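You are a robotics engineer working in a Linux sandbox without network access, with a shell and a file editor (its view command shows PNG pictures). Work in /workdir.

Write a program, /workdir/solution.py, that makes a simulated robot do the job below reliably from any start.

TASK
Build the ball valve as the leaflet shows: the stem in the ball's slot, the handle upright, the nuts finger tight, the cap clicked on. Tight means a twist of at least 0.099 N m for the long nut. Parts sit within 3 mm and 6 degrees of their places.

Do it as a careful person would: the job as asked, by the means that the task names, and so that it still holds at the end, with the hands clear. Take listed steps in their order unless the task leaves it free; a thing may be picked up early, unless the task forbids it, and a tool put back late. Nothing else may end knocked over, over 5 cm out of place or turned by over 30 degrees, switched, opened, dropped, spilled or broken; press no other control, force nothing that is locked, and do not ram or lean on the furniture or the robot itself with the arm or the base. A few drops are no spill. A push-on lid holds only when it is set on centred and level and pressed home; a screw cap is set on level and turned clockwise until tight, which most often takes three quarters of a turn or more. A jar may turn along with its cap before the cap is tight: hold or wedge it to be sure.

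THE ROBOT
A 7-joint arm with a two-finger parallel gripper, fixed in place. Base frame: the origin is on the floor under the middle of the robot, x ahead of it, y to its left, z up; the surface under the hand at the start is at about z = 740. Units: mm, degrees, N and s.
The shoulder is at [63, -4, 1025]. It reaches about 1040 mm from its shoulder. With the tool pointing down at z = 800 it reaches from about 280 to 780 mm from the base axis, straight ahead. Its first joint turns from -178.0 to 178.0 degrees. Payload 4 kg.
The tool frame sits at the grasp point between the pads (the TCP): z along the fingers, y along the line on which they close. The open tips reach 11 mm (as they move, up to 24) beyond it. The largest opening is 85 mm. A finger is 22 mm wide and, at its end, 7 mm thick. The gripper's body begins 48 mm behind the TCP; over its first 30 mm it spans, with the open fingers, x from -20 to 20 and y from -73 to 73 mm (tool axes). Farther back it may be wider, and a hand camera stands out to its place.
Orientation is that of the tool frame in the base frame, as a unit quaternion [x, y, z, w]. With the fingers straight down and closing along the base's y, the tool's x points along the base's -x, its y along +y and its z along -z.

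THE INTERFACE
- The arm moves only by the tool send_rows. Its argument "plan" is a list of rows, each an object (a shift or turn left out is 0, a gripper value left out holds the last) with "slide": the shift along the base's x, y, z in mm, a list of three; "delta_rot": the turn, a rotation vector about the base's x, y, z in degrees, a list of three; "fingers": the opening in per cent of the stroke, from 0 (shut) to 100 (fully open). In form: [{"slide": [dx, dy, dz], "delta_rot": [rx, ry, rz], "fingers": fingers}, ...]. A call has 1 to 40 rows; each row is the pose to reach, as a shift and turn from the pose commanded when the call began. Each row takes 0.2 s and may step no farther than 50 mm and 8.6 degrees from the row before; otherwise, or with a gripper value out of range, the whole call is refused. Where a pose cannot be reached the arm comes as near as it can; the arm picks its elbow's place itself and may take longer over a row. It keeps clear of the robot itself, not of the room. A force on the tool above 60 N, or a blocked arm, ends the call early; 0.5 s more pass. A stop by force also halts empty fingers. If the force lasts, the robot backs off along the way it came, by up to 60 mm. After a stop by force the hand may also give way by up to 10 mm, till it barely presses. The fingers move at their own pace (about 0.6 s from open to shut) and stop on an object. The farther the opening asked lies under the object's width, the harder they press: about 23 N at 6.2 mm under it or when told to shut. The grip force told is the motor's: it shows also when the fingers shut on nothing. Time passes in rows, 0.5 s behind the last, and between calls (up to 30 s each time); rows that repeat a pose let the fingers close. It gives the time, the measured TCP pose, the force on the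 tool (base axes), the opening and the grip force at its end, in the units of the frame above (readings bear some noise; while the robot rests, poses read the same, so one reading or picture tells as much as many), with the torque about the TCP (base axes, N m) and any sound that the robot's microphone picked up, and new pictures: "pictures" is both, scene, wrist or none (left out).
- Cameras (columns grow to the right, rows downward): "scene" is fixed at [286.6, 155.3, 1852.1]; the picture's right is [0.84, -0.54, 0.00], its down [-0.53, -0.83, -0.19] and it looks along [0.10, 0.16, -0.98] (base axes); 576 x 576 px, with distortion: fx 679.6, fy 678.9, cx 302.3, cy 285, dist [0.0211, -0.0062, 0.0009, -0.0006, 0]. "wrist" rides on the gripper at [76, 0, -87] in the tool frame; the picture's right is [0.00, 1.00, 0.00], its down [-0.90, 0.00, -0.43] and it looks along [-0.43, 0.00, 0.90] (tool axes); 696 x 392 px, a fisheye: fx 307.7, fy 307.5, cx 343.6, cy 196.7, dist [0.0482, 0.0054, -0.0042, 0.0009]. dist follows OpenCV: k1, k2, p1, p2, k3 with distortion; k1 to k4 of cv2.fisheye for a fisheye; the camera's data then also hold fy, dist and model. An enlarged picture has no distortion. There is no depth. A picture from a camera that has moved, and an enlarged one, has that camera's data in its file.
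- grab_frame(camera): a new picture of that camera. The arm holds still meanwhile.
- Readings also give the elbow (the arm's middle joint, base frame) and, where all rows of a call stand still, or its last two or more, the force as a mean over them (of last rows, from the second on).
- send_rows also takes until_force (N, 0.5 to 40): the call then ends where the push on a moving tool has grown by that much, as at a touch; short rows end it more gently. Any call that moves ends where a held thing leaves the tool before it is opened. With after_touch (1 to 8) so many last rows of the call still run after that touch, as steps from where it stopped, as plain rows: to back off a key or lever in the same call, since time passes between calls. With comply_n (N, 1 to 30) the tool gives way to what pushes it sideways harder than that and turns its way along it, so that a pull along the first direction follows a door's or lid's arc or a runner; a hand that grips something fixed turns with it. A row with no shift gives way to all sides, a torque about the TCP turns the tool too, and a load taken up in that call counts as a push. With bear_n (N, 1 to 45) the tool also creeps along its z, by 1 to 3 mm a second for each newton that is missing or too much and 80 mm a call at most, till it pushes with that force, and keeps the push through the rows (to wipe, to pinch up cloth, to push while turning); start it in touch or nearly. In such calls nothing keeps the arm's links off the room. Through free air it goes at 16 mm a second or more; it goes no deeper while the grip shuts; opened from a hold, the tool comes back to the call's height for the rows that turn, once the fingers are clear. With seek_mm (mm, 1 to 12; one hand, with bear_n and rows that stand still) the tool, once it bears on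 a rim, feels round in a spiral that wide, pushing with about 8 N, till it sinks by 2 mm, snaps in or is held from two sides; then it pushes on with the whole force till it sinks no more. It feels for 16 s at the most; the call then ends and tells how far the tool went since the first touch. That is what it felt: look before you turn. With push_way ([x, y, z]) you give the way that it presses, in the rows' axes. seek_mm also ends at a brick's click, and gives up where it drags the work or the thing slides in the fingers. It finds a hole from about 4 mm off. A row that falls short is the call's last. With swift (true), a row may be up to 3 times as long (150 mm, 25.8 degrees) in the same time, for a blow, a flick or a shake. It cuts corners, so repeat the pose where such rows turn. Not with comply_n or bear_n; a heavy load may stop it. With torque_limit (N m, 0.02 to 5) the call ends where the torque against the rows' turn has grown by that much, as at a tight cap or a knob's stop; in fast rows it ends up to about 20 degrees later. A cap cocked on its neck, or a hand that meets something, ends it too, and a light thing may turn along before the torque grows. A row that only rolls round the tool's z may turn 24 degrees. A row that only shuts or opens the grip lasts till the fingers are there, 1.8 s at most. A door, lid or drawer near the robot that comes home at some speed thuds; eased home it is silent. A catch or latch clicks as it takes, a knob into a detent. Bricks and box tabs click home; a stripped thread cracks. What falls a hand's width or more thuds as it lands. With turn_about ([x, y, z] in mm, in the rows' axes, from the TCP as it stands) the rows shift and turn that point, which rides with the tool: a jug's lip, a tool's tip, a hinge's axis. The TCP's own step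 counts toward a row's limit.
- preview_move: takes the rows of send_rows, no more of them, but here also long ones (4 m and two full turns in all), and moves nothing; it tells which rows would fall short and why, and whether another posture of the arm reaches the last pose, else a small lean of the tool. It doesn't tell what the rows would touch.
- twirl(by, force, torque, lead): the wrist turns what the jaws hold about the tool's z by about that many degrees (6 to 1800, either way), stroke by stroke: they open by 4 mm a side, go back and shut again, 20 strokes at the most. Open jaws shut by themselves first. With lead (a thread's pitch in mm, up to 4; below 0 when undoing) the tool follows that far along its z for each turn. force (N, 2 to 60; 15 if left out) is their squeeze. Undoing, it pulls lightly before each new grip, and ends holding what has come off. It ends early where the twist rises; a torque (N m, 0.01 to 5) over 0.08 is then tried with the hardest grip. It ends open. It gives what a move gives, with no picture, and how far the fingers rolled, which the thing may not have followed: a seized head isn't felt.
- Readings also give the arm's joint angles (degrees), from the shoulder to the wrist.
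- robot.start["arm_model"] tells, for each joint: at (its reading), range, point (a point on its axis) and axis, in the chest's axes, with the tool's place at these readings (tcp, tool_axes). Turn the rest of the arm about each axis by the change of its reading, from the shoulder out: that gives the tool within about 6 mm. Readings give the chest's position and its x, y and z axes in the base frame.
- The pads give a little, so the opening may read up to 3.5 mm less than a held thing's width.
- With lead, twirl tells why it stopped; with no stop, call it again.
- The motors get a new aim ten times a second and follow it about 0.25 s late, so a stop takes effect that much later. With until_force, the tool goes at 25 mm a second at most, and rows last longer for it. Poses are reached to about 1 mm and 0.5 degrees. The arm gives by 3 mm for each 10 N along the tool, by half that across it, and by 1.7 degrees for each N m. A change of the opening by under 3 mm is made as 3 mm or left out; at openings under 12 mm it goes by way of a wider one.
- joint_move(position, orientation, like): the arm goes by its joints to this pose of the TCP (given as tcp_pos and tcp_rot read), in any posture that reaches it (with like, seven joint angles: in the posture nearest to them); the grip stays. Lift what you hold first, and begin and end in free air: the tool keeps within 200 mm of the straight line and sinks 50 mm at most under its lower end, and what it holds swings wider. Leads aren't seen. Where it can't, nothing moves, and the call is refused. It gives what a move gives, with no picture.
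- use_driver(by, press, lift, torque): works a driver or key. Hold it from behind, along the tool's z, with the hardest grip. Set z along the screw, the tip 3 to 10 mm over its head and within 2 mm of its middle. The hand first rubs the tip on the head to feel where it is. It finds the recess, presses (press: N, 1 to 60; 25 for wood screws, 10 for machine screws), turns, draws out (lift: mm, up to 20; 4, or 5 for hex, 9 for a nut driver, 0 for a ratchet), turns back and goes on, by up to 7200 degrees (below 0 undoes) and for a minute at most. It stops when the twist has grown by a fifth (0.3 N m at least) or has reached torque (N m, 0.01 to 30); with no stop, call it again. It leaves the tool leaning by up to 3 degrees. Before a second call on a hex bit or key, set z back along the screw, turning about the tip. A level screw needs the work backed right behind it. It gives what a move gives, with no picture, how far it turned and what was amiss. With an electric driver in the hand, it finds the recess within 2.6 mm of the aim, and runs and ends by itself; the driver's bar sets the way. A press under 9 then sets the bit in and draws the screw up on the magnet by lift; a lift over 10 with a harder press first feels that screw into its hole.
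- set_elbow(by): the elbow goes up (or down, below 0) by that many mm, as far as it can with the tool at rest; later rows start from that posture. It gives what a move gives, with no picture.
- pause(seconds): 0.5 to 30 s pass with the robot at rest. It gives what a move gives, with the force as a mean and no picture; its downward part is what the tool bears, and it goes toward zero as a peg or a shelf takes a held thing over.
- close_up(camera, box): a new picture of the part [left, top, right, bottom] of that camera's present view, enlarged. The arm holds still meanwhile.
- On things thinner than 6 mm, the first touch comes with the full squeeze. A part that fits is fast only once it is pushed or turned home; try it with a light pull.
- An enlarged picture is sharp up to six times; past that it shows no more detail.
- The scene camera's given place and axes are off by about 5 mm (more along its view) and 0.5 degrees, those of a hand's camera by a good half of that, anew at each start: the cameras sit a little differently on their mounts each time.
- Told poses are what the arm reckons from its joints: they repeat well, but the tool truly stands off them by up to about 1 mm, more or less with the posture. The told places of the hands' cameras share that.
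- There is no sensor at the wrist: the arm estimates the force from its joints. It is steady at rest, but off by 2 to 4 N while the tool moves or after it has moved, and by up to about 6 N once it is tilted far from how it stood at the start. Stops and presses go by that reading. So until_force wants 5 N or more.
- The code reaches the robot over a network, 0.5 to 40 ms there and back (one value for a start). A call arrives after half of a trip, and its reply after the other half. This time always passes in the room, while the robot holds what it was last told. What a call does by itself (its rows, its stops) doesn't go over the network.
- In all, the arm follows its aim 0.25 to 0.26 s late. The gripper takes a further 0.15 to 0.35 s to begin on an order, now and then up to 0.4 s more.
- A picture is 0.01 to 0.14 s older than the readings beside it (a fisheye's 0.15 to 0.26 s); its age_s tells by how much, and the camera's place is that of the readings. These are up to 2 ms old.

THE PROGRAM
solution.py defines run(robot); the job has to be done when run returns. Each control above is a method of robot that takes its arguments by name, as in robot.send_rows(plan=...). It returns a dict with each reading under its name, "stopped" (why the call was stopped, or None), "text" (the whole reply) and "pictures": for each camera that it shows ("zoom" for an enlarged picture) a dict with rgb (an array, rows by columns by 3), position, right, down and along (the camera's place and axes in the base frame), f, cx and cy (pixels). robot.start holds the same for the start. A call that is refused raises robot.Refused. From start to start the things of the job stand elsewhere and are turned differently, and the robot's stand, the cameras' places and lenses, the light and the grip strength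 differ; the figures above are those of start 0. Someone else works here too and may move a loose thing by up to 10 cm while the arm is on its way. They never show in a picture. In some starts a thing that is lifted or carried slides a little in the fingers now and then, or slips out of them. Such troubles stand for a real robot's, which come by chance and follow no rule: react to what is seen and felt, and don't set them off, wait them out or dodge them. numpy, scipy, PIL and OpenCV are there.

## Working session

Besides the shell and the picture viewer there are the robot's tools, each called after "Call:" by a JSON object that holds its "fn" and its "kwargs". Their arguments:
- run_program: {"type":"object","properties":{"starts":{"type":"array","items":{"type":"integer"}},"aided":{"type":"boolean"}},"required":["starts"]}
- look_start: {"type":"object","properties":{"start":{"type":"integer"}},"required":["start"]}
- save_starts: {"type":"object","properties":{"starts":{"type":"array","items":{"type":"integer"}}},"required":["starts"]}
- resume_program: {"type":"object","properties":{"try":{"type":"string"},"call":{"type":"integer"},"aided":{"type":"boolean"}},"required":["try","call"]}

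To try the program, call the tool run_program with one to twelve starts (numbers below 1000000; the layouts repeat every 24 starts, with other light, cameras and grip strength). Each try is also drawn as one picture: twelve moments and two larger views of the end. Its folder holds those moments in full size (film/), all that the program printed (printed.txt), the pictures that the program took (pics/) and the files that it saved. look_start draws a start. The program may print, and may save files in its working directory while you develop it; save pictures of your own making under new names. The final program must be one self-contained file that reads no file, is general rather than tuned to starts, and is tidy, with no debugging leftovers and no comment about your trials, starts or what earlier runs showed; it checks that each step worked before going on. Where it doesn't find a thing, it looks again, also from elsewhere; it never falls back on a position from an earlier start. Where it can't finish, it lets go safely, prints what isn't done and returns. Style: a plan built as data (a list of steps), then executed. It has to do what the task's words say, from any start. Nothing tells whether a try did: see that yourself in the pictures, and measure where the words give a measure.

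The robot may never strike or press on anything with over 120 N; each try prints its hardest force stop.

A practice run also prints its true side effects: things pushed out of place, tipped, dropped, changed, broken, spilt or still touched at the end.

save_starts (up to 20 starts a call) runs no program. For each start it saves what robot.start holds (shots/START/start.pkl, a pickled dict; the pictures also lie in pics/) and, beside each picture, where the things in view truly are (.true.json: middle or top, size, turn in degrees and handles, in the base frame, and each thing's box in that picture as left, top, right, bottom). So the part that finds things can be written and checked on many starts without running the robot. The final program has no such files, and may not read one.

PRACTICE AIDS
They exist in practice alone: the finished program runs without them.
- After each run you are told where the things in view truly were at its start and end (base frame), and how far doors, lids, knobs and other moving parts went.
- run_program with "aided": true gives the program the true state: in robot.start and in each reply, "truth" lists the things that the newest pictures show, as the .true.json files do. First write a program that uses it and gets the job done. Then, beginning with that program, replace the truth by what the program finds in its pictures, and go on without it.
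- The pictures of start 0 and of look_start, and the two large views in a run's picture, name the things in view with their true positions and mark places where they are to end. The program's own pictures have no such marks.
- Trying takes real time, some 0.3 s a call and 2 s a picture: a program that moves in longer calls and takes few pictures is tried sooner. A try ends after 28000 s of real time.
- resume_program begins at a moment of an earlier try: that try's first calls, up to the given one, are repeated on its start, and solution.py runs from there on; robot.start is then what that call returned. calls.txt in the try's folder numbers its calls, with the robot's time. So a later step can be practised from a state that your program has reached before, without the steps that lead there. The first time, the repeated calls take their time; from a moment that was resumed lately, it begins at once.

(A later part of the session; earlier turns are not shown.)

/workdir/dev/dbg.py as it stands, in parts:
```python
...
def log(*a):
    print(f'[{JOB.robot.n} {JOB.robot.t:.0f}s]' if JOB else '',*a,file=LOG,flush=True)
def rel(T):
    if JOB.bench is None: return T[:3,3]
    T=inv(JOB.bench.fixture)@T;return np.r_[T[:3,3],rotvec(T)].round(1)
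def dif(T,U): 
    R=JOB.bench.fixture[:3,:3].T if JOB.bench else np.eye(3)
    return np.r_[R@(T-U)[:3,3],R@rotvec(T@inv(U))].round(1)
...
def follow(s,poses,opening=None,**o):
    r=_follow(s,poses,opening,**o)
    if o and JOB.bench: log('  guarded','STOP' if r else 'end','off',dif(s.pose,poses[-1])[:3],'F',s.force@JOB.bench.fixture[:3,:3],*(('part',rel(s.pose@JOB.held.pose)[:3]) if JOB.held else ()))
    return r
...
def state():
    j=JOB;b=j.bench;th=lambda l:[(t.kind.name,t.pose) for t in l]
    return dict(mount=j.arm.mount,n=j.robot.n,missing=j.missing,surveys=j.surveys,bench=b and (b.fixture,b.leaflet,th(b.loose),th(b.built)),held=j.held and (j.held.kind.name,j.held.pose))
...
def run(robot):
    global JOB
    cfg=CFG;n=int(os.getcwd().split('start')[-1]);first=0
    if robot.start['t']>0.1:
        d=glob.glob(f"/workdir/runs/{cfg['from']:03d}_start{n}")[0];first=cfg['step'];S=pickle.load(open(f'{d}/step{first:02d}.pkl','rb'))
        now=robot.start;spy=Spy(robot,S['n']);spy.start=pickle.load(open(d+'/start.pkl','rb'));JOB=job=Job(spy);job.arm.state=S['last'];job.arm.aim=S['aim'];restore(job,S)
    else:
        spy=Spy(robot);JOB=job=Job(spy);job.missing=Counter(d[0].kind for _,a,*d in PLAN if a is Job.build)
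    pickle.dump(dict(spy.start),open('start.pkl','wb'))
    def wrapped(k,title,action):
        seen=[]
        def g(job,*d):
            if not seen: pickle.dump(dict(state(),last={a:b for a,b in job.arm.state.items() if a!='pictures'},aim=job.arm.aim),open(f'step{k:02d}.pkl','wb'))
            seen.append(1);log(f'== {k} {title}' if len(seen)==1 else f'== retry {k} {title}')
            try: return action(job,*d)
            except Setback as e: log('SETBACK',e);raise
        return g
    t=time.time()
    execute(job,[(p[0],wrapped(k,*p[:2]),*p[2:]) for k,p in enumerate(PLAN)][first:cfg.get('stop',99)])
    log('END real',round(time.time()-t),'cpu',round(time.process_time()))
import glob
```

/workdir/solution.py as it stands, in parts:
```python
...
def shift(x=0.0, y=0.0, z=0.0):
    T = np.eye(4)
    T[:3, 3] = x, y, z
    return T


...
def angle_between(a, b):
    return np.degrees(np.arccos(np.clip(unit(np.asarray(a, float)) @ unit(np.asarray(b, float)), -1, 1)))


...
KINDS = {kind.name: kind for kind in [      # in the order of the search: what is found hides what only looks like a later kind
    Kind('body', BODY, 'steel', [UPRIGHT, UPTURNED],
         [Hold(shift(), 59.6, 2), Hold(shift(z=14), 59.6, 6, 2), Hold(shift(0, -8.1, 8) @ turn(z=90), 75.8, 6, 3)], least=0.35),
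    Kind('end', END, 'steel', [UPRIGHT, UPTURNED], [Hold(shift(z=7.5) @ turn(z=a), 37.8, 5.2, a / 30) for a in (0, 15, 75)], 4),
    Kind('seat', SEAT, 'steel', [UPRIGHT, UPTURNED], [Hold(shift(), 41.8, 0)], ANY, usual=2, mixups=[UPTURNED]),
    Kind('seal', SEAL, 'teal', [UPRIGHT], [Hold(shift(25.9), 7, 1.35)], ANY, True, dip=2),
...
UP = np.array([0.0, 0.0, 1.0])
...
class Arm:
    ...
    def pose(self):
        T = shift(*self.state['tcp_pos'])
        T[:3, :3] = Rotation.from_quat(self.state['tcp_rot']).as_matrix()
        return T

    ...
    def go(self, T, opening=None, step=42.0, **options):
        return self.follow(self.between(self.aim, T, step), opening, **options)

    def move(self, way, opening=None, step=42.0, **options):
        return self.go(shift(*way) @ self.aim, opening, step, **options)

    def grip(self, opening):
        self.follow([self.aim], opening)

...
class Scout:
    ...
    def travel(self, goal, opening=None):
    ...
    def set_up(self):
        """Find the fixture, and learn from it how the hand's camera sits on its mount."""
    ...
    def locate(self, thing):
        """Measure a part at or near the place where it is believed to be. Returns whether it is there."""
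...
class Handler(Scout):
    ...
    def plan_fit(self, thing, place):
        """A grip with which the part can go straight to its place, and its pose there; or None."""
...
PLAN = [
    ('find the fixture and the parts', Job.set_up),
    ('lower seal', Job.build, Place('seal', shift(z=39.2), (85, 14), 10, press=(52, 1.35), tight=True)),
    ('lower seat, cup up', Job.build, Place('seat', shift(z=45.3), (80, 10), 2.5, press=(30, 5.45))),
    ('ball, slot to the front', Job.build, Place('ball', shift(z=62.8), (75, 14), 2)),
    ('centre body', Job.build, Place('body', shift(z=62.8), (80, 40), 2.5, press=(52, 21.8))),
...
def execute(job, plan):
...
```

View /tmp/a.png

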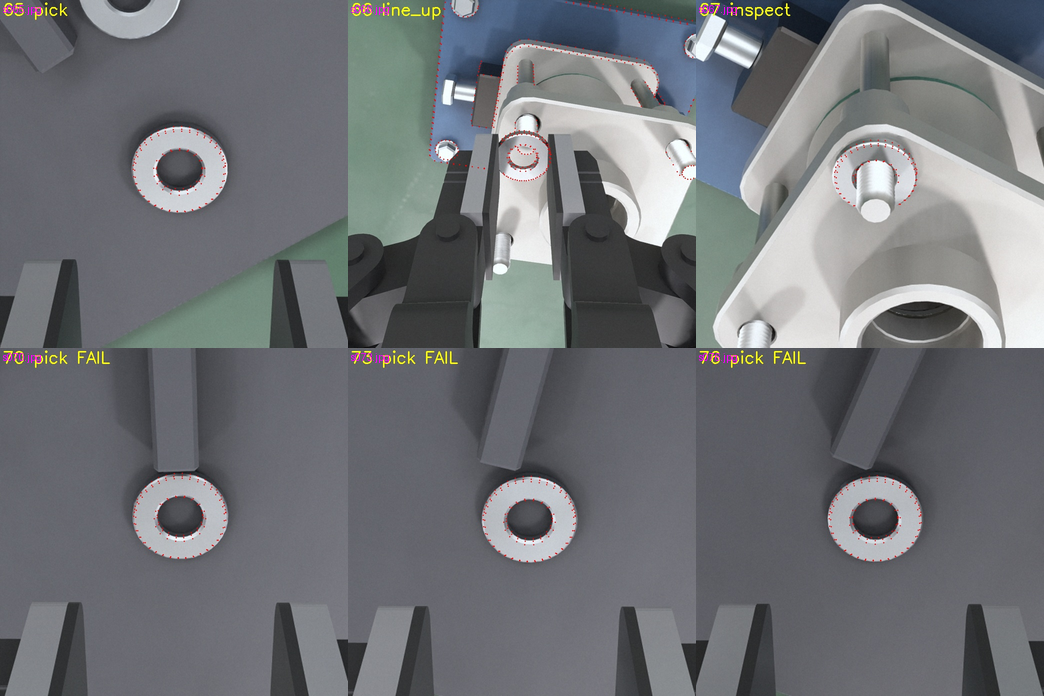

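```bash
cd /workdir/dev && python3 - <<'E'
s=open('dbg.py').read()
s=s.replace("    t=time.time()\n    execute(","    t=time.time()\n    if 'exp' in cfg: return EXP(job)\n    execute(")
open('dbg.py','w').write(s)
E
cat > mkx.sh <<'E'
#!/bin/bash
# mkx.sh eNN.py "dict(...)" -> solution.py running EXP(job)
cd /workdir/dev; cat src/*.py dbg.py $1 > ../solution.py; echo "CFG=dict(${2:-dict()},exp=1)" >> ../solution.py; python3 -m py_compile ../solution.py
E
chmod +x mkx.sh
cat > e16.py <<'E'
def EXP(job):
    job.missing=Counter(washer=4);job.set_up();arm=job.arm;b=job.bench;kind=KINDS['washer']
    ws=[t for t in b.loose if rel(t.pose)[2]<10]
    ws=[t for t in ws if job.locate(t) and rel(t.pose)[2]<7.5]
    place=PLAN[9][2]
    w=max(ws,key=lambda t:-rel(t.pose)[1]);home=w.pose.copy()
    S=[(d,c) for c in ((0,),(19.3,16.2),(18,14.5),(21,17.8,14.7,11.5,0)) for d in (1,4,8)]
    for d,c in S*2:
        try:
            if not job.locate(w): break
            g,_=job.plan_fit(w,place)
            job.travel(g.pose@shift(z=-25),22)
            arm.go(shift(z=-d-.6)@g.pose,step=5)
            z=lambda:f'z{dif(arm.pose,g.pose)[2]} op{arm.opening} g{arm.state["grip_force"]}'
            o=[z()]
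            for k in c: arm.grip(k);o.append(z())
            arm.move(UP*(d+20),step=10);o.append('LIFT '+z())
            arm.follow([shift(*b.fixture[:3,0]*x)@arm.aim for x in (40,80,40,0)]);o.append(f'op{arm.opening}')
            log('TRY',d,c,'tilt',round(angle_between(g.pose[:3,2],-UP)),' | '.join(o),'OK' if 15<arm.opening<18 and arm.state['grip_force']>2 else 'fail')
            arm.go(shift(z=.5)@g.pose,step=6);arm.grip(24);arm.move(UP*30)
        except (Setback,TypeError) as e: log('X',e)
E
./mkx.sh e16.py
```

```text
(no output)
```

Call:
{"fn": "run_program", "kwargs": {"starts": [4,15,14], "aided": true}}

```text
start 4: the program ran to its end; ended at 553 s after 425 calls; force stops 0; side effects: none; picture: runs/025_start4/film.png
truly, at the start (base frame, mm): body seal middle [248.0, 639.0, 755.0], turned -49.0 degrees; body seal middle [191.0, 692.0, 755.0], turned -45.0 degrees; ball seat middle [221.0, 300.0, 746.0], turned -59.0 degrees; ball seat middle [193.0, 568.0, 745.0], turned -73.0 degrees; slotted ball middle [251.0, 409.0, 756.0], turned 147.0 degrees; centre body middle [348.0, 588.0, 763.0], turned 28.0 degrees; upper valve end middle [132.0, 464.0, 755.0], turned -89.0 degrees; stud washer middle [466.0, 368.0, 747.0], turned -26.0 degrees; stud washer middle [502.0, 332.0, 747.0], turned -53.0 degrees; stud washer middle [559.0, 332.0, 755.0], turned -45.0 degrees; stud washer middle [595.0, 296.0, 755.0], turned -48.0 degrees; valve stem middle [366.0, 285.0, 752.0], turned -45.0 degrees; gland ring middle [406.0, 252.0, 757.0], turned -45.0 degrees; wing handle middle [443.0, 215.0, 781.0], turned -45.0 degrees; long nut middle [668.0, 256.0, 746.0], turned 31.0 degrees; long nut middle [542.0, 289.0, 752.0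], turned 160.0 degrees
truly, at the end (base frame, mm): body seal middle [248.0, 639.0, 755.0], turned -49.0 degrees; body seal middle [191.0, 692.0, 755.0], turned -45.0 degrees; ball seat middle [221.0, 300.0, 746.0], turned -59.0 degrees; ball seat middle [193.0, 568.0, 745.0], turned -73.0 degrees; slotted ball middle [251.0, 409.0, 756.0], turned 147.0 degrees; centre body middle [348.0, 588.0, 763.0], turned 28.0 degrees; upper valve end middle [132.0, 464.0, 755.0], turned -89.0 degrees; stud washer middle [466.0, 368.0, 747.0], turned -26.0 degrees; stud washer middle [537.0, 304.0, 747.0], turned -91.0 degrees; stud washer middle [559.0, 332.0, 755.0], turned -45.0 degrees; stud washer middle [595.0, 296.0, 755.0], turned -48.0 degrees; valve stem middle [366.0, 285.0, 752.0], turned -45.0 degrees; wing handle middle [443.0, 215.0, 781.0], turned -45.0 degrees; long nut middle [668.0, 256.0, 746.0], turned 31.0 degrees; long nut middle [535.0, 266.0, 753.0], turned 63.0 degrees; long nut middle [493.0, 492.0, 746.0], turned -153.0 degrees

start 15: the program ran to its end; ended at 590 s after 427 calls; force stops 0; side effects: none; picture: runs/025_start15/film.png
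truly, at the start (base frame, mm): body seal middle [353.0, 602.0, 755.0], turned -45.0 degrees; body seal middle [292.0, 655.0, 755.0], turned -44.0 degrees; ball seat middle [316.0, 307.0, 746.0], turned -119.0 degrees; ball seat middle [210.0, 561.0, 745.0], turned -70.0 degrees; slotted ball middle [364.0, 795.0, 756.0], turned -170.0 degrees; centre body middle [305.0, 450.0, 763.0], turned 169.0 degrees; upper valve end middle [124.0, 505.0, 755.0], turned -130.0 degrees; stud washer middle [591.0, 366.0, 755.0], turned -41.0 degrees; stud washer middle [633.0, 258.0, 747.0], turned -41.0 degrees; stud washer middle [608.0, 310.0, 747.0], turned -47.0 degrees; stud washer middle [665.0, 274.0, 747.0], turned -50.0 degrees; valve stem middle [472.0, 250.0, 752.0], turned -45.0 degrees; gland ring middle [512.0, 216.0, 757.0], turned -45.0 degrees; wing handle middle [549.0, 180.0, 781.0], turned -45.0 degrees; long nut middle [488.0, 533.0, 746.0], turned -54.0 degrees; long nut middle [642.0, 146.0, 746.0], turned -56.0 degrees
truly, at the end (base frame, mm): ball seat middle [316.0, 307.0, 746.0], turned -119.0 degrees; slotted ball middle [364.0, 795.0, 756.0], turned -170.0 degrees; upper valve end middle [124.0, 505.0, 755.0], turned -130.0 degrees; stud washer middle [591.0, 366.0, 755.0], turned -41.0 degrees; stud washer middle [659.0, 235.0, 747.0], turned 59.0 degrees; stud washer middle [608.0, 310.0, 747.0], turned -47.0 degrees; stud washer middle [692.0, 280.0, 747.0], turned -53.0 degrees; valve stem middle [472.0, 250.0, 752.0], turned -45.0 degrees; gland ring middle [512.0, 216.0, 757.0], turned -45.0 degrees; wing handle middle [549.0, 180.0, 781.0], turned -45.0 degrees; long nut middle [488.0, 533.0, 746.0], turned -54.0 degrees; long nut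 middle [642.0, 146.0, 746.0], turned -56.0 degrees; long nut middle [560.0, 498.0, 746.0], turned 61.0 degrees; long nut middle [432.0, 324.0, 746.0], turned -43.0 degrees; stem cap middle [573.0, 154.0, 754.0], turned -44.0 degrees; ball valve leaflet middle [628.0, 617.0, 873.0], turned -44.0 degrees

start 14: the program ran to its end; ended at 622 s after 439 calls; force stops 2, the hardest at 111 N; side effects: none; picture: runs/025_start14/film.png
truly, at the start (base frame, mm): body seal middle [353.0, 673.0, 755.0], turned -45.0 degrees; body seal middle [298.0, 728.0, 755.0], turned -45.0 degrees; ball seat middle [355.0, 409.0, 746.0], turned -126.0 degrees; ball seat middle [255.0, 617.0, 745.0], turned -78.0 degrees; slotted ball middle [108.0, 694.0, 756.0], turned 144.0 degrees; centre body middle [250.0, 452.0, 763.0], turned 20.0 degrees; upper valve end middle [159.0, 574.0, 755.0], turned 63.0 degrees; stud washer middle [594.0, 386.0, 747.0], turned -45.0 degrees; stud washer middle [616.0, 348.0, 747.0], turned -30.0 degrees; stud washer middle [654.0, 369.0, 752.0], turned -48.0 degrees; stud washer middle [675.0, 328.0, 747.0], turned -35.0 degrees; valve stem middle [474.0, 321.0, 752.0], turned -45.0 degrees; gland ring middle [512.0, 287.0, 757.0], turned -45.0 degrees; wing handle middle [549.0, 250.0, 781.0], turned -45.0 degrees; long nut middle [613.0, 152.0, 746.0], turned -48.0 degrees; long nut middle [327.0, 312.0, 746.0], turned 145.0 degrees
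truly, at the end (base frame, mm): body seal middle [353.0, 673.0, 755.0], turned -45.0 degrees; ball seat middle [355.0, 409.0, 746.0], turned -126.0 degrees; slotted ball middle [108.0, 694.0, 756.0], turned 144.0 degrees; centre body middle [250.0, 452.0, 763.0], turned 20.0 degrees; upper valve end middle [159.0, 574.0, 755.0], turned 63.0 degrees; stud washer middle [594.0, 386.0, 747.0], turned -45.0 degrees; stud washer middle [620.0, 369.0, 747.0], turned -17.0 degrees; stud washer middle [654.0, 369.0, 752.0], turned -48.0 degrees; stud washer middle [675.0, 328.0, 747.0], turned -35.0 degrees; valve stem middle [474.0, 321.0, 752.0], turned -45.0 degrees; gland ring middle [512.0, 287.0, 757.0], turned -45.0 degrees; wing handle middle [549.0, 250.0, 781.0], turned -45.0 degrees; long nut middle [613.0, 152.0, 746.0], turned -48.0 degrees; long nut middle [327.0, 312.0, 746.0], turned 145.0 degrees; long nut middle [714.0, 221.0, 746.0], turned -141.0 degrees; long nut middle [820.0, 330.0, 746.0], turned 139.0 degrees
```

```bash
cd /workdir; for s in 4 15 14; do grep -E "TRY|X " runs/025_start$s/log.txt | cut -d']' -f2- | cut -c1-200; echo; done
```

```text
 TRY 1 (0,) tilt 0 z-0.7 op22.8 g0.3 | z1.5 op0.0 g25.9 | LIFT z19.9 op0.0 g25.8 | op0.0 fail
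 TRY 4 (0,) tilt 0 z-0.9 op22.8 g0.0 | z1.6 op0.0 g22.1 | LIFT z16.0 op0.0 g26.0 | op0.0 fail
 TRY 8 (0,) tilt 0 z-0.9 op22.4 g0.3 | z-0.4 op16.8 g29.5 | LIFT z15.3 op0.4 g2.1 | op0.0 fail
 TRY 1 (19.3, 16.2) tilt 0 z8.2 op24.8 g1.7 | z0.4 op20.4 g0.1 | z-0.7 op16.0 g0.0 | LIFT z19.9 op16.0 g0.1 | op16.0 fail
 TRY 4 (19.3, 16.2) tilt 0 z-0.8 op22.8 g0.4 | z-0.6 op17.2 g1.2 | z-1.0 op26.0 g0.2 | LIFT z6.0 op16.4 g0.3 | op16.4 fail
 TRY 8 (19.3, 16.2) tilt 0 z-0.7 op22.4 g0.6 | z-0.6 op16.8 g1.9 | z-0.5 op16.8 g28.8 | LIFT z15.4 op16.4 g0.0 | op16.4 fail
 TRY 1 (18, 14.5) tilt 0 z-0.6 op22.0 g0.3 | z-0.4 op16.8 g2.2 | z1.8 op14.8 g0.7 | LIFT z23.6 op14.8 g0.0 | op14.8 fail
 TRY 4 (18, 14.5) tilt 0 z-0.9 op22.0 g0.0 | z-0.7 op16.8 g1.4 | z-0.7 op16.8 g17.4 | LIFT z18.7 op16.8 g16.8 | op16.8 OK
 TRY 8 (18, 14.5) tilt 0 z-1.0 op22.4 g1.1 | z-0.4 op16.4 g11.9 | z-0.4 op16.4 g19.1 | LIFT z20.0 op16.4 g18.9 | op16.4 OK
 TRY 1 (21, 17.8, 14.7, 11.5, 0) tilt 0 z-0.8 op22.8 g0.4 | z-0.7 op20.4 g0.0 | z-0.5 op16.4 g5.6 | z-0.5 op16.4 g17.9 | z1.9 op11.2 g0.0 | z1.6 op0.0 g25.3 | LIFT z22.4 op0.0 g25.4 | op0.0 fail
 TRY 4 (21, 17.8, 14.7, 11.5, 0) tilt 0 z-0.8 op21.6 g0.0 | z-0.8 op21.6 g0.0 | z-0.7 op16.8 g3.1 | z-0.7 op16.8 g18.0 | z-0.5 op16.8 g30.2 | z-0.5 op16.8 g30.6 | LIFT z19.2 op16.8 g30.3 | op0.0 fail
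 TRY 8 (21, 17.8, 14.7, 11.5, 0) tilt 0 z-0.9 op22.0 g0.5 | z-0.9 op22.0 g0.6 | z-0.7 op16.4 g4.6 | z-0.7 op16.4 g17.6 | z-0.7 op16.4 g30.6 | z-0.7 op16.4 g30.1 | LIFT z20.0 op16.4 g30.4 | op16.4 OK
 TRY 1 (0,) tilt 0 z-0.6 op22.4 g0.4 | z1.3 op0.0 g23.1 | LIFT z19.7 op0.0 g23.2 | op0.0 fail
 TRY 4 (0,) tilt 0 z-0.8 op22.0 g0.3 | z1.5 op0.0 g21.5 | LIFT z18.6 op0.0 g25.3 | op0.0 fail
 TRY 8 (0,) tilt 0 z-0.9 op22.0 g0.3 | z1.8 op0.0 g26.1 | LIFT z29.6 op0.0 g25.5 | op0.0 fail
 TRY 1 (19.3, 16.2) tilt 0 z-0.8 op22.4 g0.1 | z-0.6 op19.6 g0.1 | z-0.5 op16.8 g0.2 | LIFT z20.4 op16.4 g0.0 | op16.4 fail
 TRY 4 (19.3, 16.2) tilt 0 z-0.9 op22.8 g0.0 | z-0.5 op16.8 g0.8 | z-0.5 op16.8 g8.4 | LIFT z19.0 op16.8 g8.8 | op16.8 OK
 TRY 8 (19.3, 16.2) tilt 0 z-0.9 op22.0 g1.1 | z-0.8 op20.0 g0.4 | z-0.7 op18.8 g3.4 | LIFT z2.0 op11.2 g0.0 | op16.0 fail
 TRY 1 (18, 14.5) tilt 0 z-0.7 op22.0 g0.1 | z-0.6 op18.4 g0.8 | z-0.6 op16.4 g18.3 | LIFT z19.8 op16.4 g17.9 | op16.4 OK
 TRY 4 (18, 14.5) tilt 0 z-0.8 op22.0 g0.1 | z-0.6 op16.4 g2.8 | z-0.7 op16.4 g17.7 | LIFT z20.0 op16.4 g17.6 | op16.4 OK
 TRY 8 (18, 14.5) tilt 0 z-0.8 op23.2 g1.3 | z-0.6 op16.4 g4.9 | z-0.5 op16.4 g17.8 | LIFT z27.4 op16.4 g18.5 | op16.4 OK
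 TRY 1 (21, 17.8, 14.7, 11.5, 0) tilt 0 z-1.0 op22.0 g0.0 | z-1.0 op22.0 g0.2 | z-0.7 op18.0 g0.7 | z1.9 op15.2 g0.0 | z2.0 op11.2 g0.0 | z1.9 op0.0 g24.5 | LIFT z23.1 op0.0 g24.3 | op0.0 fail
 TRY 4 (21, 17.8, 14.7, 11.5, 0) tilt 0 z-0.9 op22.0 g0.0 | z-0.9 op22.0 g0.0 | z-0.6 op16.8 g3.5 | z-0.5 op16.8 g18.1 | z-0.4 op16.8 g19.6 | z-0.5 op16.4 g31.4 | LIFT z23.4 op16.4 g32.1 | op16.4 OK
 TRY 8 (21, 17.8, 14.7, 11.5, 0) tilt 0 z-0.8 op22.4 g0.1 | z-0.6 op16.8 g0.7 | z-0.7 op16.8 g5.8 | z-0.9 op16.8 g17.8 | z1.8 op7.6 g0.1 | z1.6 op0.0 g26.1 | LIFT z29.1 op0.0 g26.1 | op0.0 fail

 TRY 1 (0,) tilt 0 z-0.0 op22.5 g0.4 | z2.1 op0.0 g22.6 | LIFT z23.3 op0.0 g22.6 | op0.0 fail
 TRY 4 (0,) tilt 0 z-0.1 op22.5 g0.0 | z2.3 op0.0 g22.5 | LIFT z25.8 op0.0 g22.7 | op0.0 fail
 TRY 8 (0,) tilt 0 z-1.5 op21.6 g0.0 | z-1.2 op16.5 g25.5 | LIFT z19.5 op16.5 g26.3 | op16.5 OK
 TRY 1 (19.3, 16.2) tilt 0 z-1.5 op21.9 g0.3 | z-1.3 op16.5 g2.0 | z-1.3 op16.5 g0.3 | LIFT z18.9 op16.5 g0.0 | op16.5 fail
 TRY 4 (19.3, 16.2) tilt 0 z-0.2 op21.9 g0.2 | z0.1 op19.2 g0.1 | z0.1 op16.8 g0.8 | LIFT z24.0 op16.8 g1.3 | op16.8 fail
 TRY 8 (19.3, 16.2) tilt 0 z-0.1 op21.9 g0.1 | z0.2 op17.1 g1.1 | z0.2 op17.1 g0.7 | LIFT z18.6 op16.8 g0.1 | op16.8 fail
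 TRY 1 (18, 14.5) tilt 0 z-0.1 op21.9 g0.0 | z0.1 op16.8 g2.1 | z0.1 op16.8 g15.5 | LIFT z19.8 op16.8 g15.7 | op16.8 OK
 TRY 4 (18, 14.5) tilt 0 z-0.3 op21.6 g0.8 | z-0.0 op16.8 g1.6 | z-0.0 op16.8 g15.8 | LIFT z19.4 op16.8 g15.8 | op16.8 OK
 TRY 8 (18, 14.5) tilt 0 z-0.2 op21.6 g0.6 | z-0.1 op16.8 g4.9 | z-0.1 op16.5 g15.8 | LIFT z19.1 op16.5 g16.2 | op16.5 OK
 TRY 1 (21, 17.8, 14.7, 11.5, 0) tilt 0 z0.1 op21.9 g0.1 | z0.1 op21.9 g0.3 | z0.3 op18.3 g0.6 | z0.3 op16.8 g16.1 | z0.4 op16.8 g15.3 | z0.4 op16.5 g28.0 | LIFT z19.2 op16.5 g27.4 | op16.5 OK
 TRY 4 (21, 17.8, 14.7, 11.5, 0) tilt 0 z-0.0 op21.9 g0.4 | z-0.1 op21.3 g0.6 | z-0.0 op17.7 g0.2 | z0.6 op16.8 g16.8 | z0.6 op16.8 g16.4 | z0.6 op16.8 g16.8 | LIFT z23.4 op16.8 g16.8 | op16.8 OK
 TRY 8 (21, 17.8, 14.7, 11.5, 0) tilt 0 z-1.5 op22.8 g0.7 | z-1.5 op20.7 g0.0 | z-1.3 op16.5 g7.0 | z-1.3 op16.5 g15.9 | z-1.3 op16.5 g15.3 | z-1.3 op16.5 g27.7 | LIFT z19.7 op16.5 g28.1 | op16.5 OK
 TRY 1 (0,) tilt 0 z0.1 op21.9 g0.6 | z0.4 op16.5 g28.1 | LIFT z19.3 op16.5 g28.0 | op16.5 OK
 TRY 4 (0,) tilt 0 z-0.2 op21.9 g1.0 | z0.4 op16.5 g25.0 | LIFT z19.2 op16.5 g25.1 | op16.5 OK
 TRY 8 (0,) tilt 0 z-0.3 op22.8 g0.8 | z0.1 op16.8 g27.8 | LIFT z19.7 op16.5 g28.2 | op16.5 OK
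 TRY 1 (19.3, 16.2) tilt 0 z-0.1 op21.6 g0.1 | z0.1 op19.2 g0.8 | z-0.0 op16.5 g11.1 | LIFT z19.7 op16.5 g11.2 | op16.5 OK
 TRY 4 (19.3, 16.2) tilt 0 z-1.3 op21.9 g0.4 | z-1.3 op19.2 g0.0 | z-1.2 op18.0 g1.4 | LIFT z-1.2 op16.5 g1.4 | op16.5 fail
 TRY 8 (19.3, 16.2) tilt 0 z-0.3 op22.8 g0.7 | z-0.3 op20.1 g0.1 | z0.2 op19.5 g5.5 | LIFT z0.2 op16.8 g0.3 | op16.5 fail
 TRY 1 (18, 14.5) tilt 10 z-0.2 op22.5 g0.1 | z0.3 op17.1 g3.0 | z1.7 op15.3 g2.9 | LIFT z20.6 op14.1 g0.1 | op14.1 fail
 TRY 4 (18, 14.5) tilt 10 z-0.0 op22.8 g1.4 | z0.2 op17.1 g2.5 | z0.4 op17.1 g15.0 | LIFT z12.4 op15.3 g0.0 | op15.3 fail
 TRY 8 (18, 14.5) tilt 0 z-0.2 op22.5 g1.8 | z0.0 op17.1 g4.7 | z0.0 op17.1 g14.8 | LIFT z11.6 op18.0 g2.8 | op14.1 fail
 TRY 1 (21, 17.8, 14.7, 11.5, 0) tilt 0 z-0.4 op22.5 g0.0 | z-0.4 op22.5 g0.1 | z0.2 op16.5 g1.1 | z0.2 op16.5 g15.0 | z0.2 op16.5 g15.4 | z0.5 op16.5 g27.7 | LIFT z7.9 op0.0 g22.3 | op0.0 fail
 X cannot unpack non-iterable NoneType object
 TRY 8 (21, 17.8, 14.7, 11.5, 0) tilt 10 z-0.1 op22.8 g1.1 | z-0.1 op21.6 g0.1 | z-0.1 op15.9 g3.2 | z0.6 op14.7 g0.2 | z1.3 op7.5 g0.0 | z1.4 op0.0 g17.9 | LIFT z20.8 op0.0 g22.9 | op0.0 fail

 TRY 1 (0,) tilt 0 z-0.9 op22.1 g0.1 | z1.6 op0.0 g23.1 | LIFT z9.9 op0.0 g25.8 | op0.0 fail
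 TRY 4 (0,) tilt 0 z-0.8 op22.3 g0.3 | z1.4 op0.0 g23.1 | LIFT z14.9 op0.0 g26.8 | op0.0 fail
 TRY 8 (0,) tilt 0 z-1.0 op22.3 g1.6 | z-0.4 op16.3 g31.3 | LIFT z11.1 op3.6 g1.8 | op0.0 fail
 TRY 1 (19.3, 16.2) tilt 0 z-0.8 op21.6 g0.0 | z-0.7 op18.8 g0.6 | z-0.7 op16.3 g0.8 | LIFT z19.4 op16.3 g1.3 | op16.3 fail
 TRY 4 (19.3, 16.2) tilt 0 z-1.0 op22.1 g0.1 | z-0.7 op16.8 g1.4 | z-0.7 op16.8 g1.4 | LIFT z19.2 op16.8 g1.4 | op16.8 fail
 TRY 8 (19.3, 16.2) tilt 0 z-1.0 op22.8 g0.8 | z-0.9 op19.9 g0.1 | z-0.8 op16.8 g1.8 | LIFT z20.2 op16.8 g1.8 | op16.8 fail
 TRY 1 (18, 14.5) tilt 0 z-1.0 op22.1 g0.0 | z-0.8 op16.3 g2.0 | z-0.8 op16.3 g17.8 | LIFT z18.7 op16.3 g17.6 | op16.3 OK
 TRY 4 (18, 14.5) tilt 0 z-0.7 op21.6 g0.1 | z-0.8 op16.8 g2.6 | z-0.8 op16.3 g17.6 | LIFT z18.5 op16.3 g18.6 | op16.3 OK
 TRY 8 (18, 14.5) tilt 0 z-0.9 op23.2 g2.5 | z-0.7 op16.3 g4.8 | z-0.7 op16.3 g18.3 | LIFT z19.6 op16.3 g18.1 | op16.3 OK
 TRY 1 (21, 17.8, 14.7, 11.5, 0) tilt 0 z-0.9 op22.3 g0.1 | z-0.9 op22.3 g0.1 | z-0.7 op18.4 g0.8 | z1.7 op14.8 g0.0 | z2.0 op11.5 g0.1 | z1.9 op0.0 g25.2 | LIFT z22.0 op0.0 g24.9 | op0.0 fail
 TRY 4 (21, 17.8, 14.7, 11.5, 0) tilt 0 z-0.8 op21.6 g0.1 | z-0.8 op22.1 g0.0 | z-0.6 op16.8 g2.4 | z-0.6 op16.3 g18.3 | z-0.6 op16.3 g18.4 | z1.7 op0.0 g26.6 | LIFT z8.1 op0.0 g26.3 | op0.0 fail
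 TRY 8 (21, 17.8, 14.7, 11.5, 0) tilt 0 z-0.9 op22.1 g1.2 | z-0.9 op21.1 g0.4 | z-0.6 op16.3 g4.4 | z-0.6 op16.3 g18.2 | z-0.6 op16.3 g17.8 | z-0.6 op16.3 g32.8 | LIFT z19.8 op16.3 g33.3 | op16.3 OK
 TRY 1 (0,) tilt 0 z-0.7 op21.6 g0.0 | z1.3 op0.0 g23.2 | LIFT z14.8 op0.0 g26.4 | op0.0 fail
 TRY 4 (0,) tilt 0 z-0.9 op22.8 g0.1 | z1.4 op0.0 g22.8 | LIFT z17.6 op0.0 g25.1 | op0.0 fail
 TRY 8 (0,) tilt 0 z-0.9 op22.3 g1.2 | z1.3 op0.0 g22.5 | LIFT z18.8 op0.0 g24.9 | op0.0 fail
 TRY 1 (19.3, 16.2) tilt 0 z-0.9 op22.1 g0.1 | z-0.8 op18.8 g0.1 | z1.7 op16.3 g0.1 | LIFT z21.6 op16.3 g0.0 | op16.3 fail
 TRY 4 (19.3, 16.2) tilt 0 z-1.0 op22.8 g0.7 | z-0.7 op20.4 g0.1 | z2.0 op15.6 g0.1 | LIFT z25.7 op15.6 g0.0 | op15.6 fail
 TRY 8 (19.3, 16.2) tilt 0 z-1.0 op23.2 g1.4 | z-0.7 op17.6 g2.5 | z-0.8 op16.3 g1.2 | LIFT z27.0 op16.3 g1.4 | op16.3 fail
 TRY 1 (18, 14.5) tilt 0 z-0.7 op22.3 g0.0 | z-0.6 op18.4 g0.1 | z1.9 op14.4 g0.0 | LIFT z23.1 op13.9 g0.1 | op14.4 fail
 TRY 4 (18, 14.5) tilt 0 z-0.9 op22.8 g0.6 | z-0.7 op16.8 g4.6 | z-0.7 op16.8 g18.4 | LIFT z18.6 op16.8 g18.3 | op16.8 OK
 TRY 8 (18, 14.5) tilt 0 z-0.9 op22.3 g2.3 | z-0.6 op16.8 g1.7 | z-0.6 op16.3 g17.0 | LIFT z13.9 op14.8 g0.1 | op14.8 fail
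 TRY 1 (21, 17.8, 14.7, 11.5, 0) tilt 0 z-0.8 op21.6 g0.0 | z-0.8 op21.6 g0.0 | z-0.7 op18.0 g1.1 | z1.8 op10.8 g0.0 | z1.8 op12.0 g0.3 | z1.5 op0.0 g22.9 | LIFT z15.9 op0.0 g26.7 | op0.0 fail
 TRY 4 (21, 17.8, 14.7, 11.5, 0) tilt 0 z-0.9 op22.3 g0.0 | z-0.8 op20.8 g0.0 | z-0.8 op16.3 g5.9 | z-0.8 op16.3 g18.8 | z-0.8 op16.3 g19.0 | z1.6 op0.0 g26.4 | LIFT z25.5 op0.0 g26.4 | op0.0 fail
 TRY 8 (21, 17.8, 14.7, 11.5, 0) tilt 0 z-0.9 op22.8 g1.9 | z-0.6 op20.8 g0.4 | z-1.4 op27.6 g0.3 | z-0.6 op17.6 g17.9 | z-0.5 op17.6 g29.5 | z-0.5 op17.6 g29.7 | LIFT z8.2 op7.2 g0.0 | op0.0 fail
```

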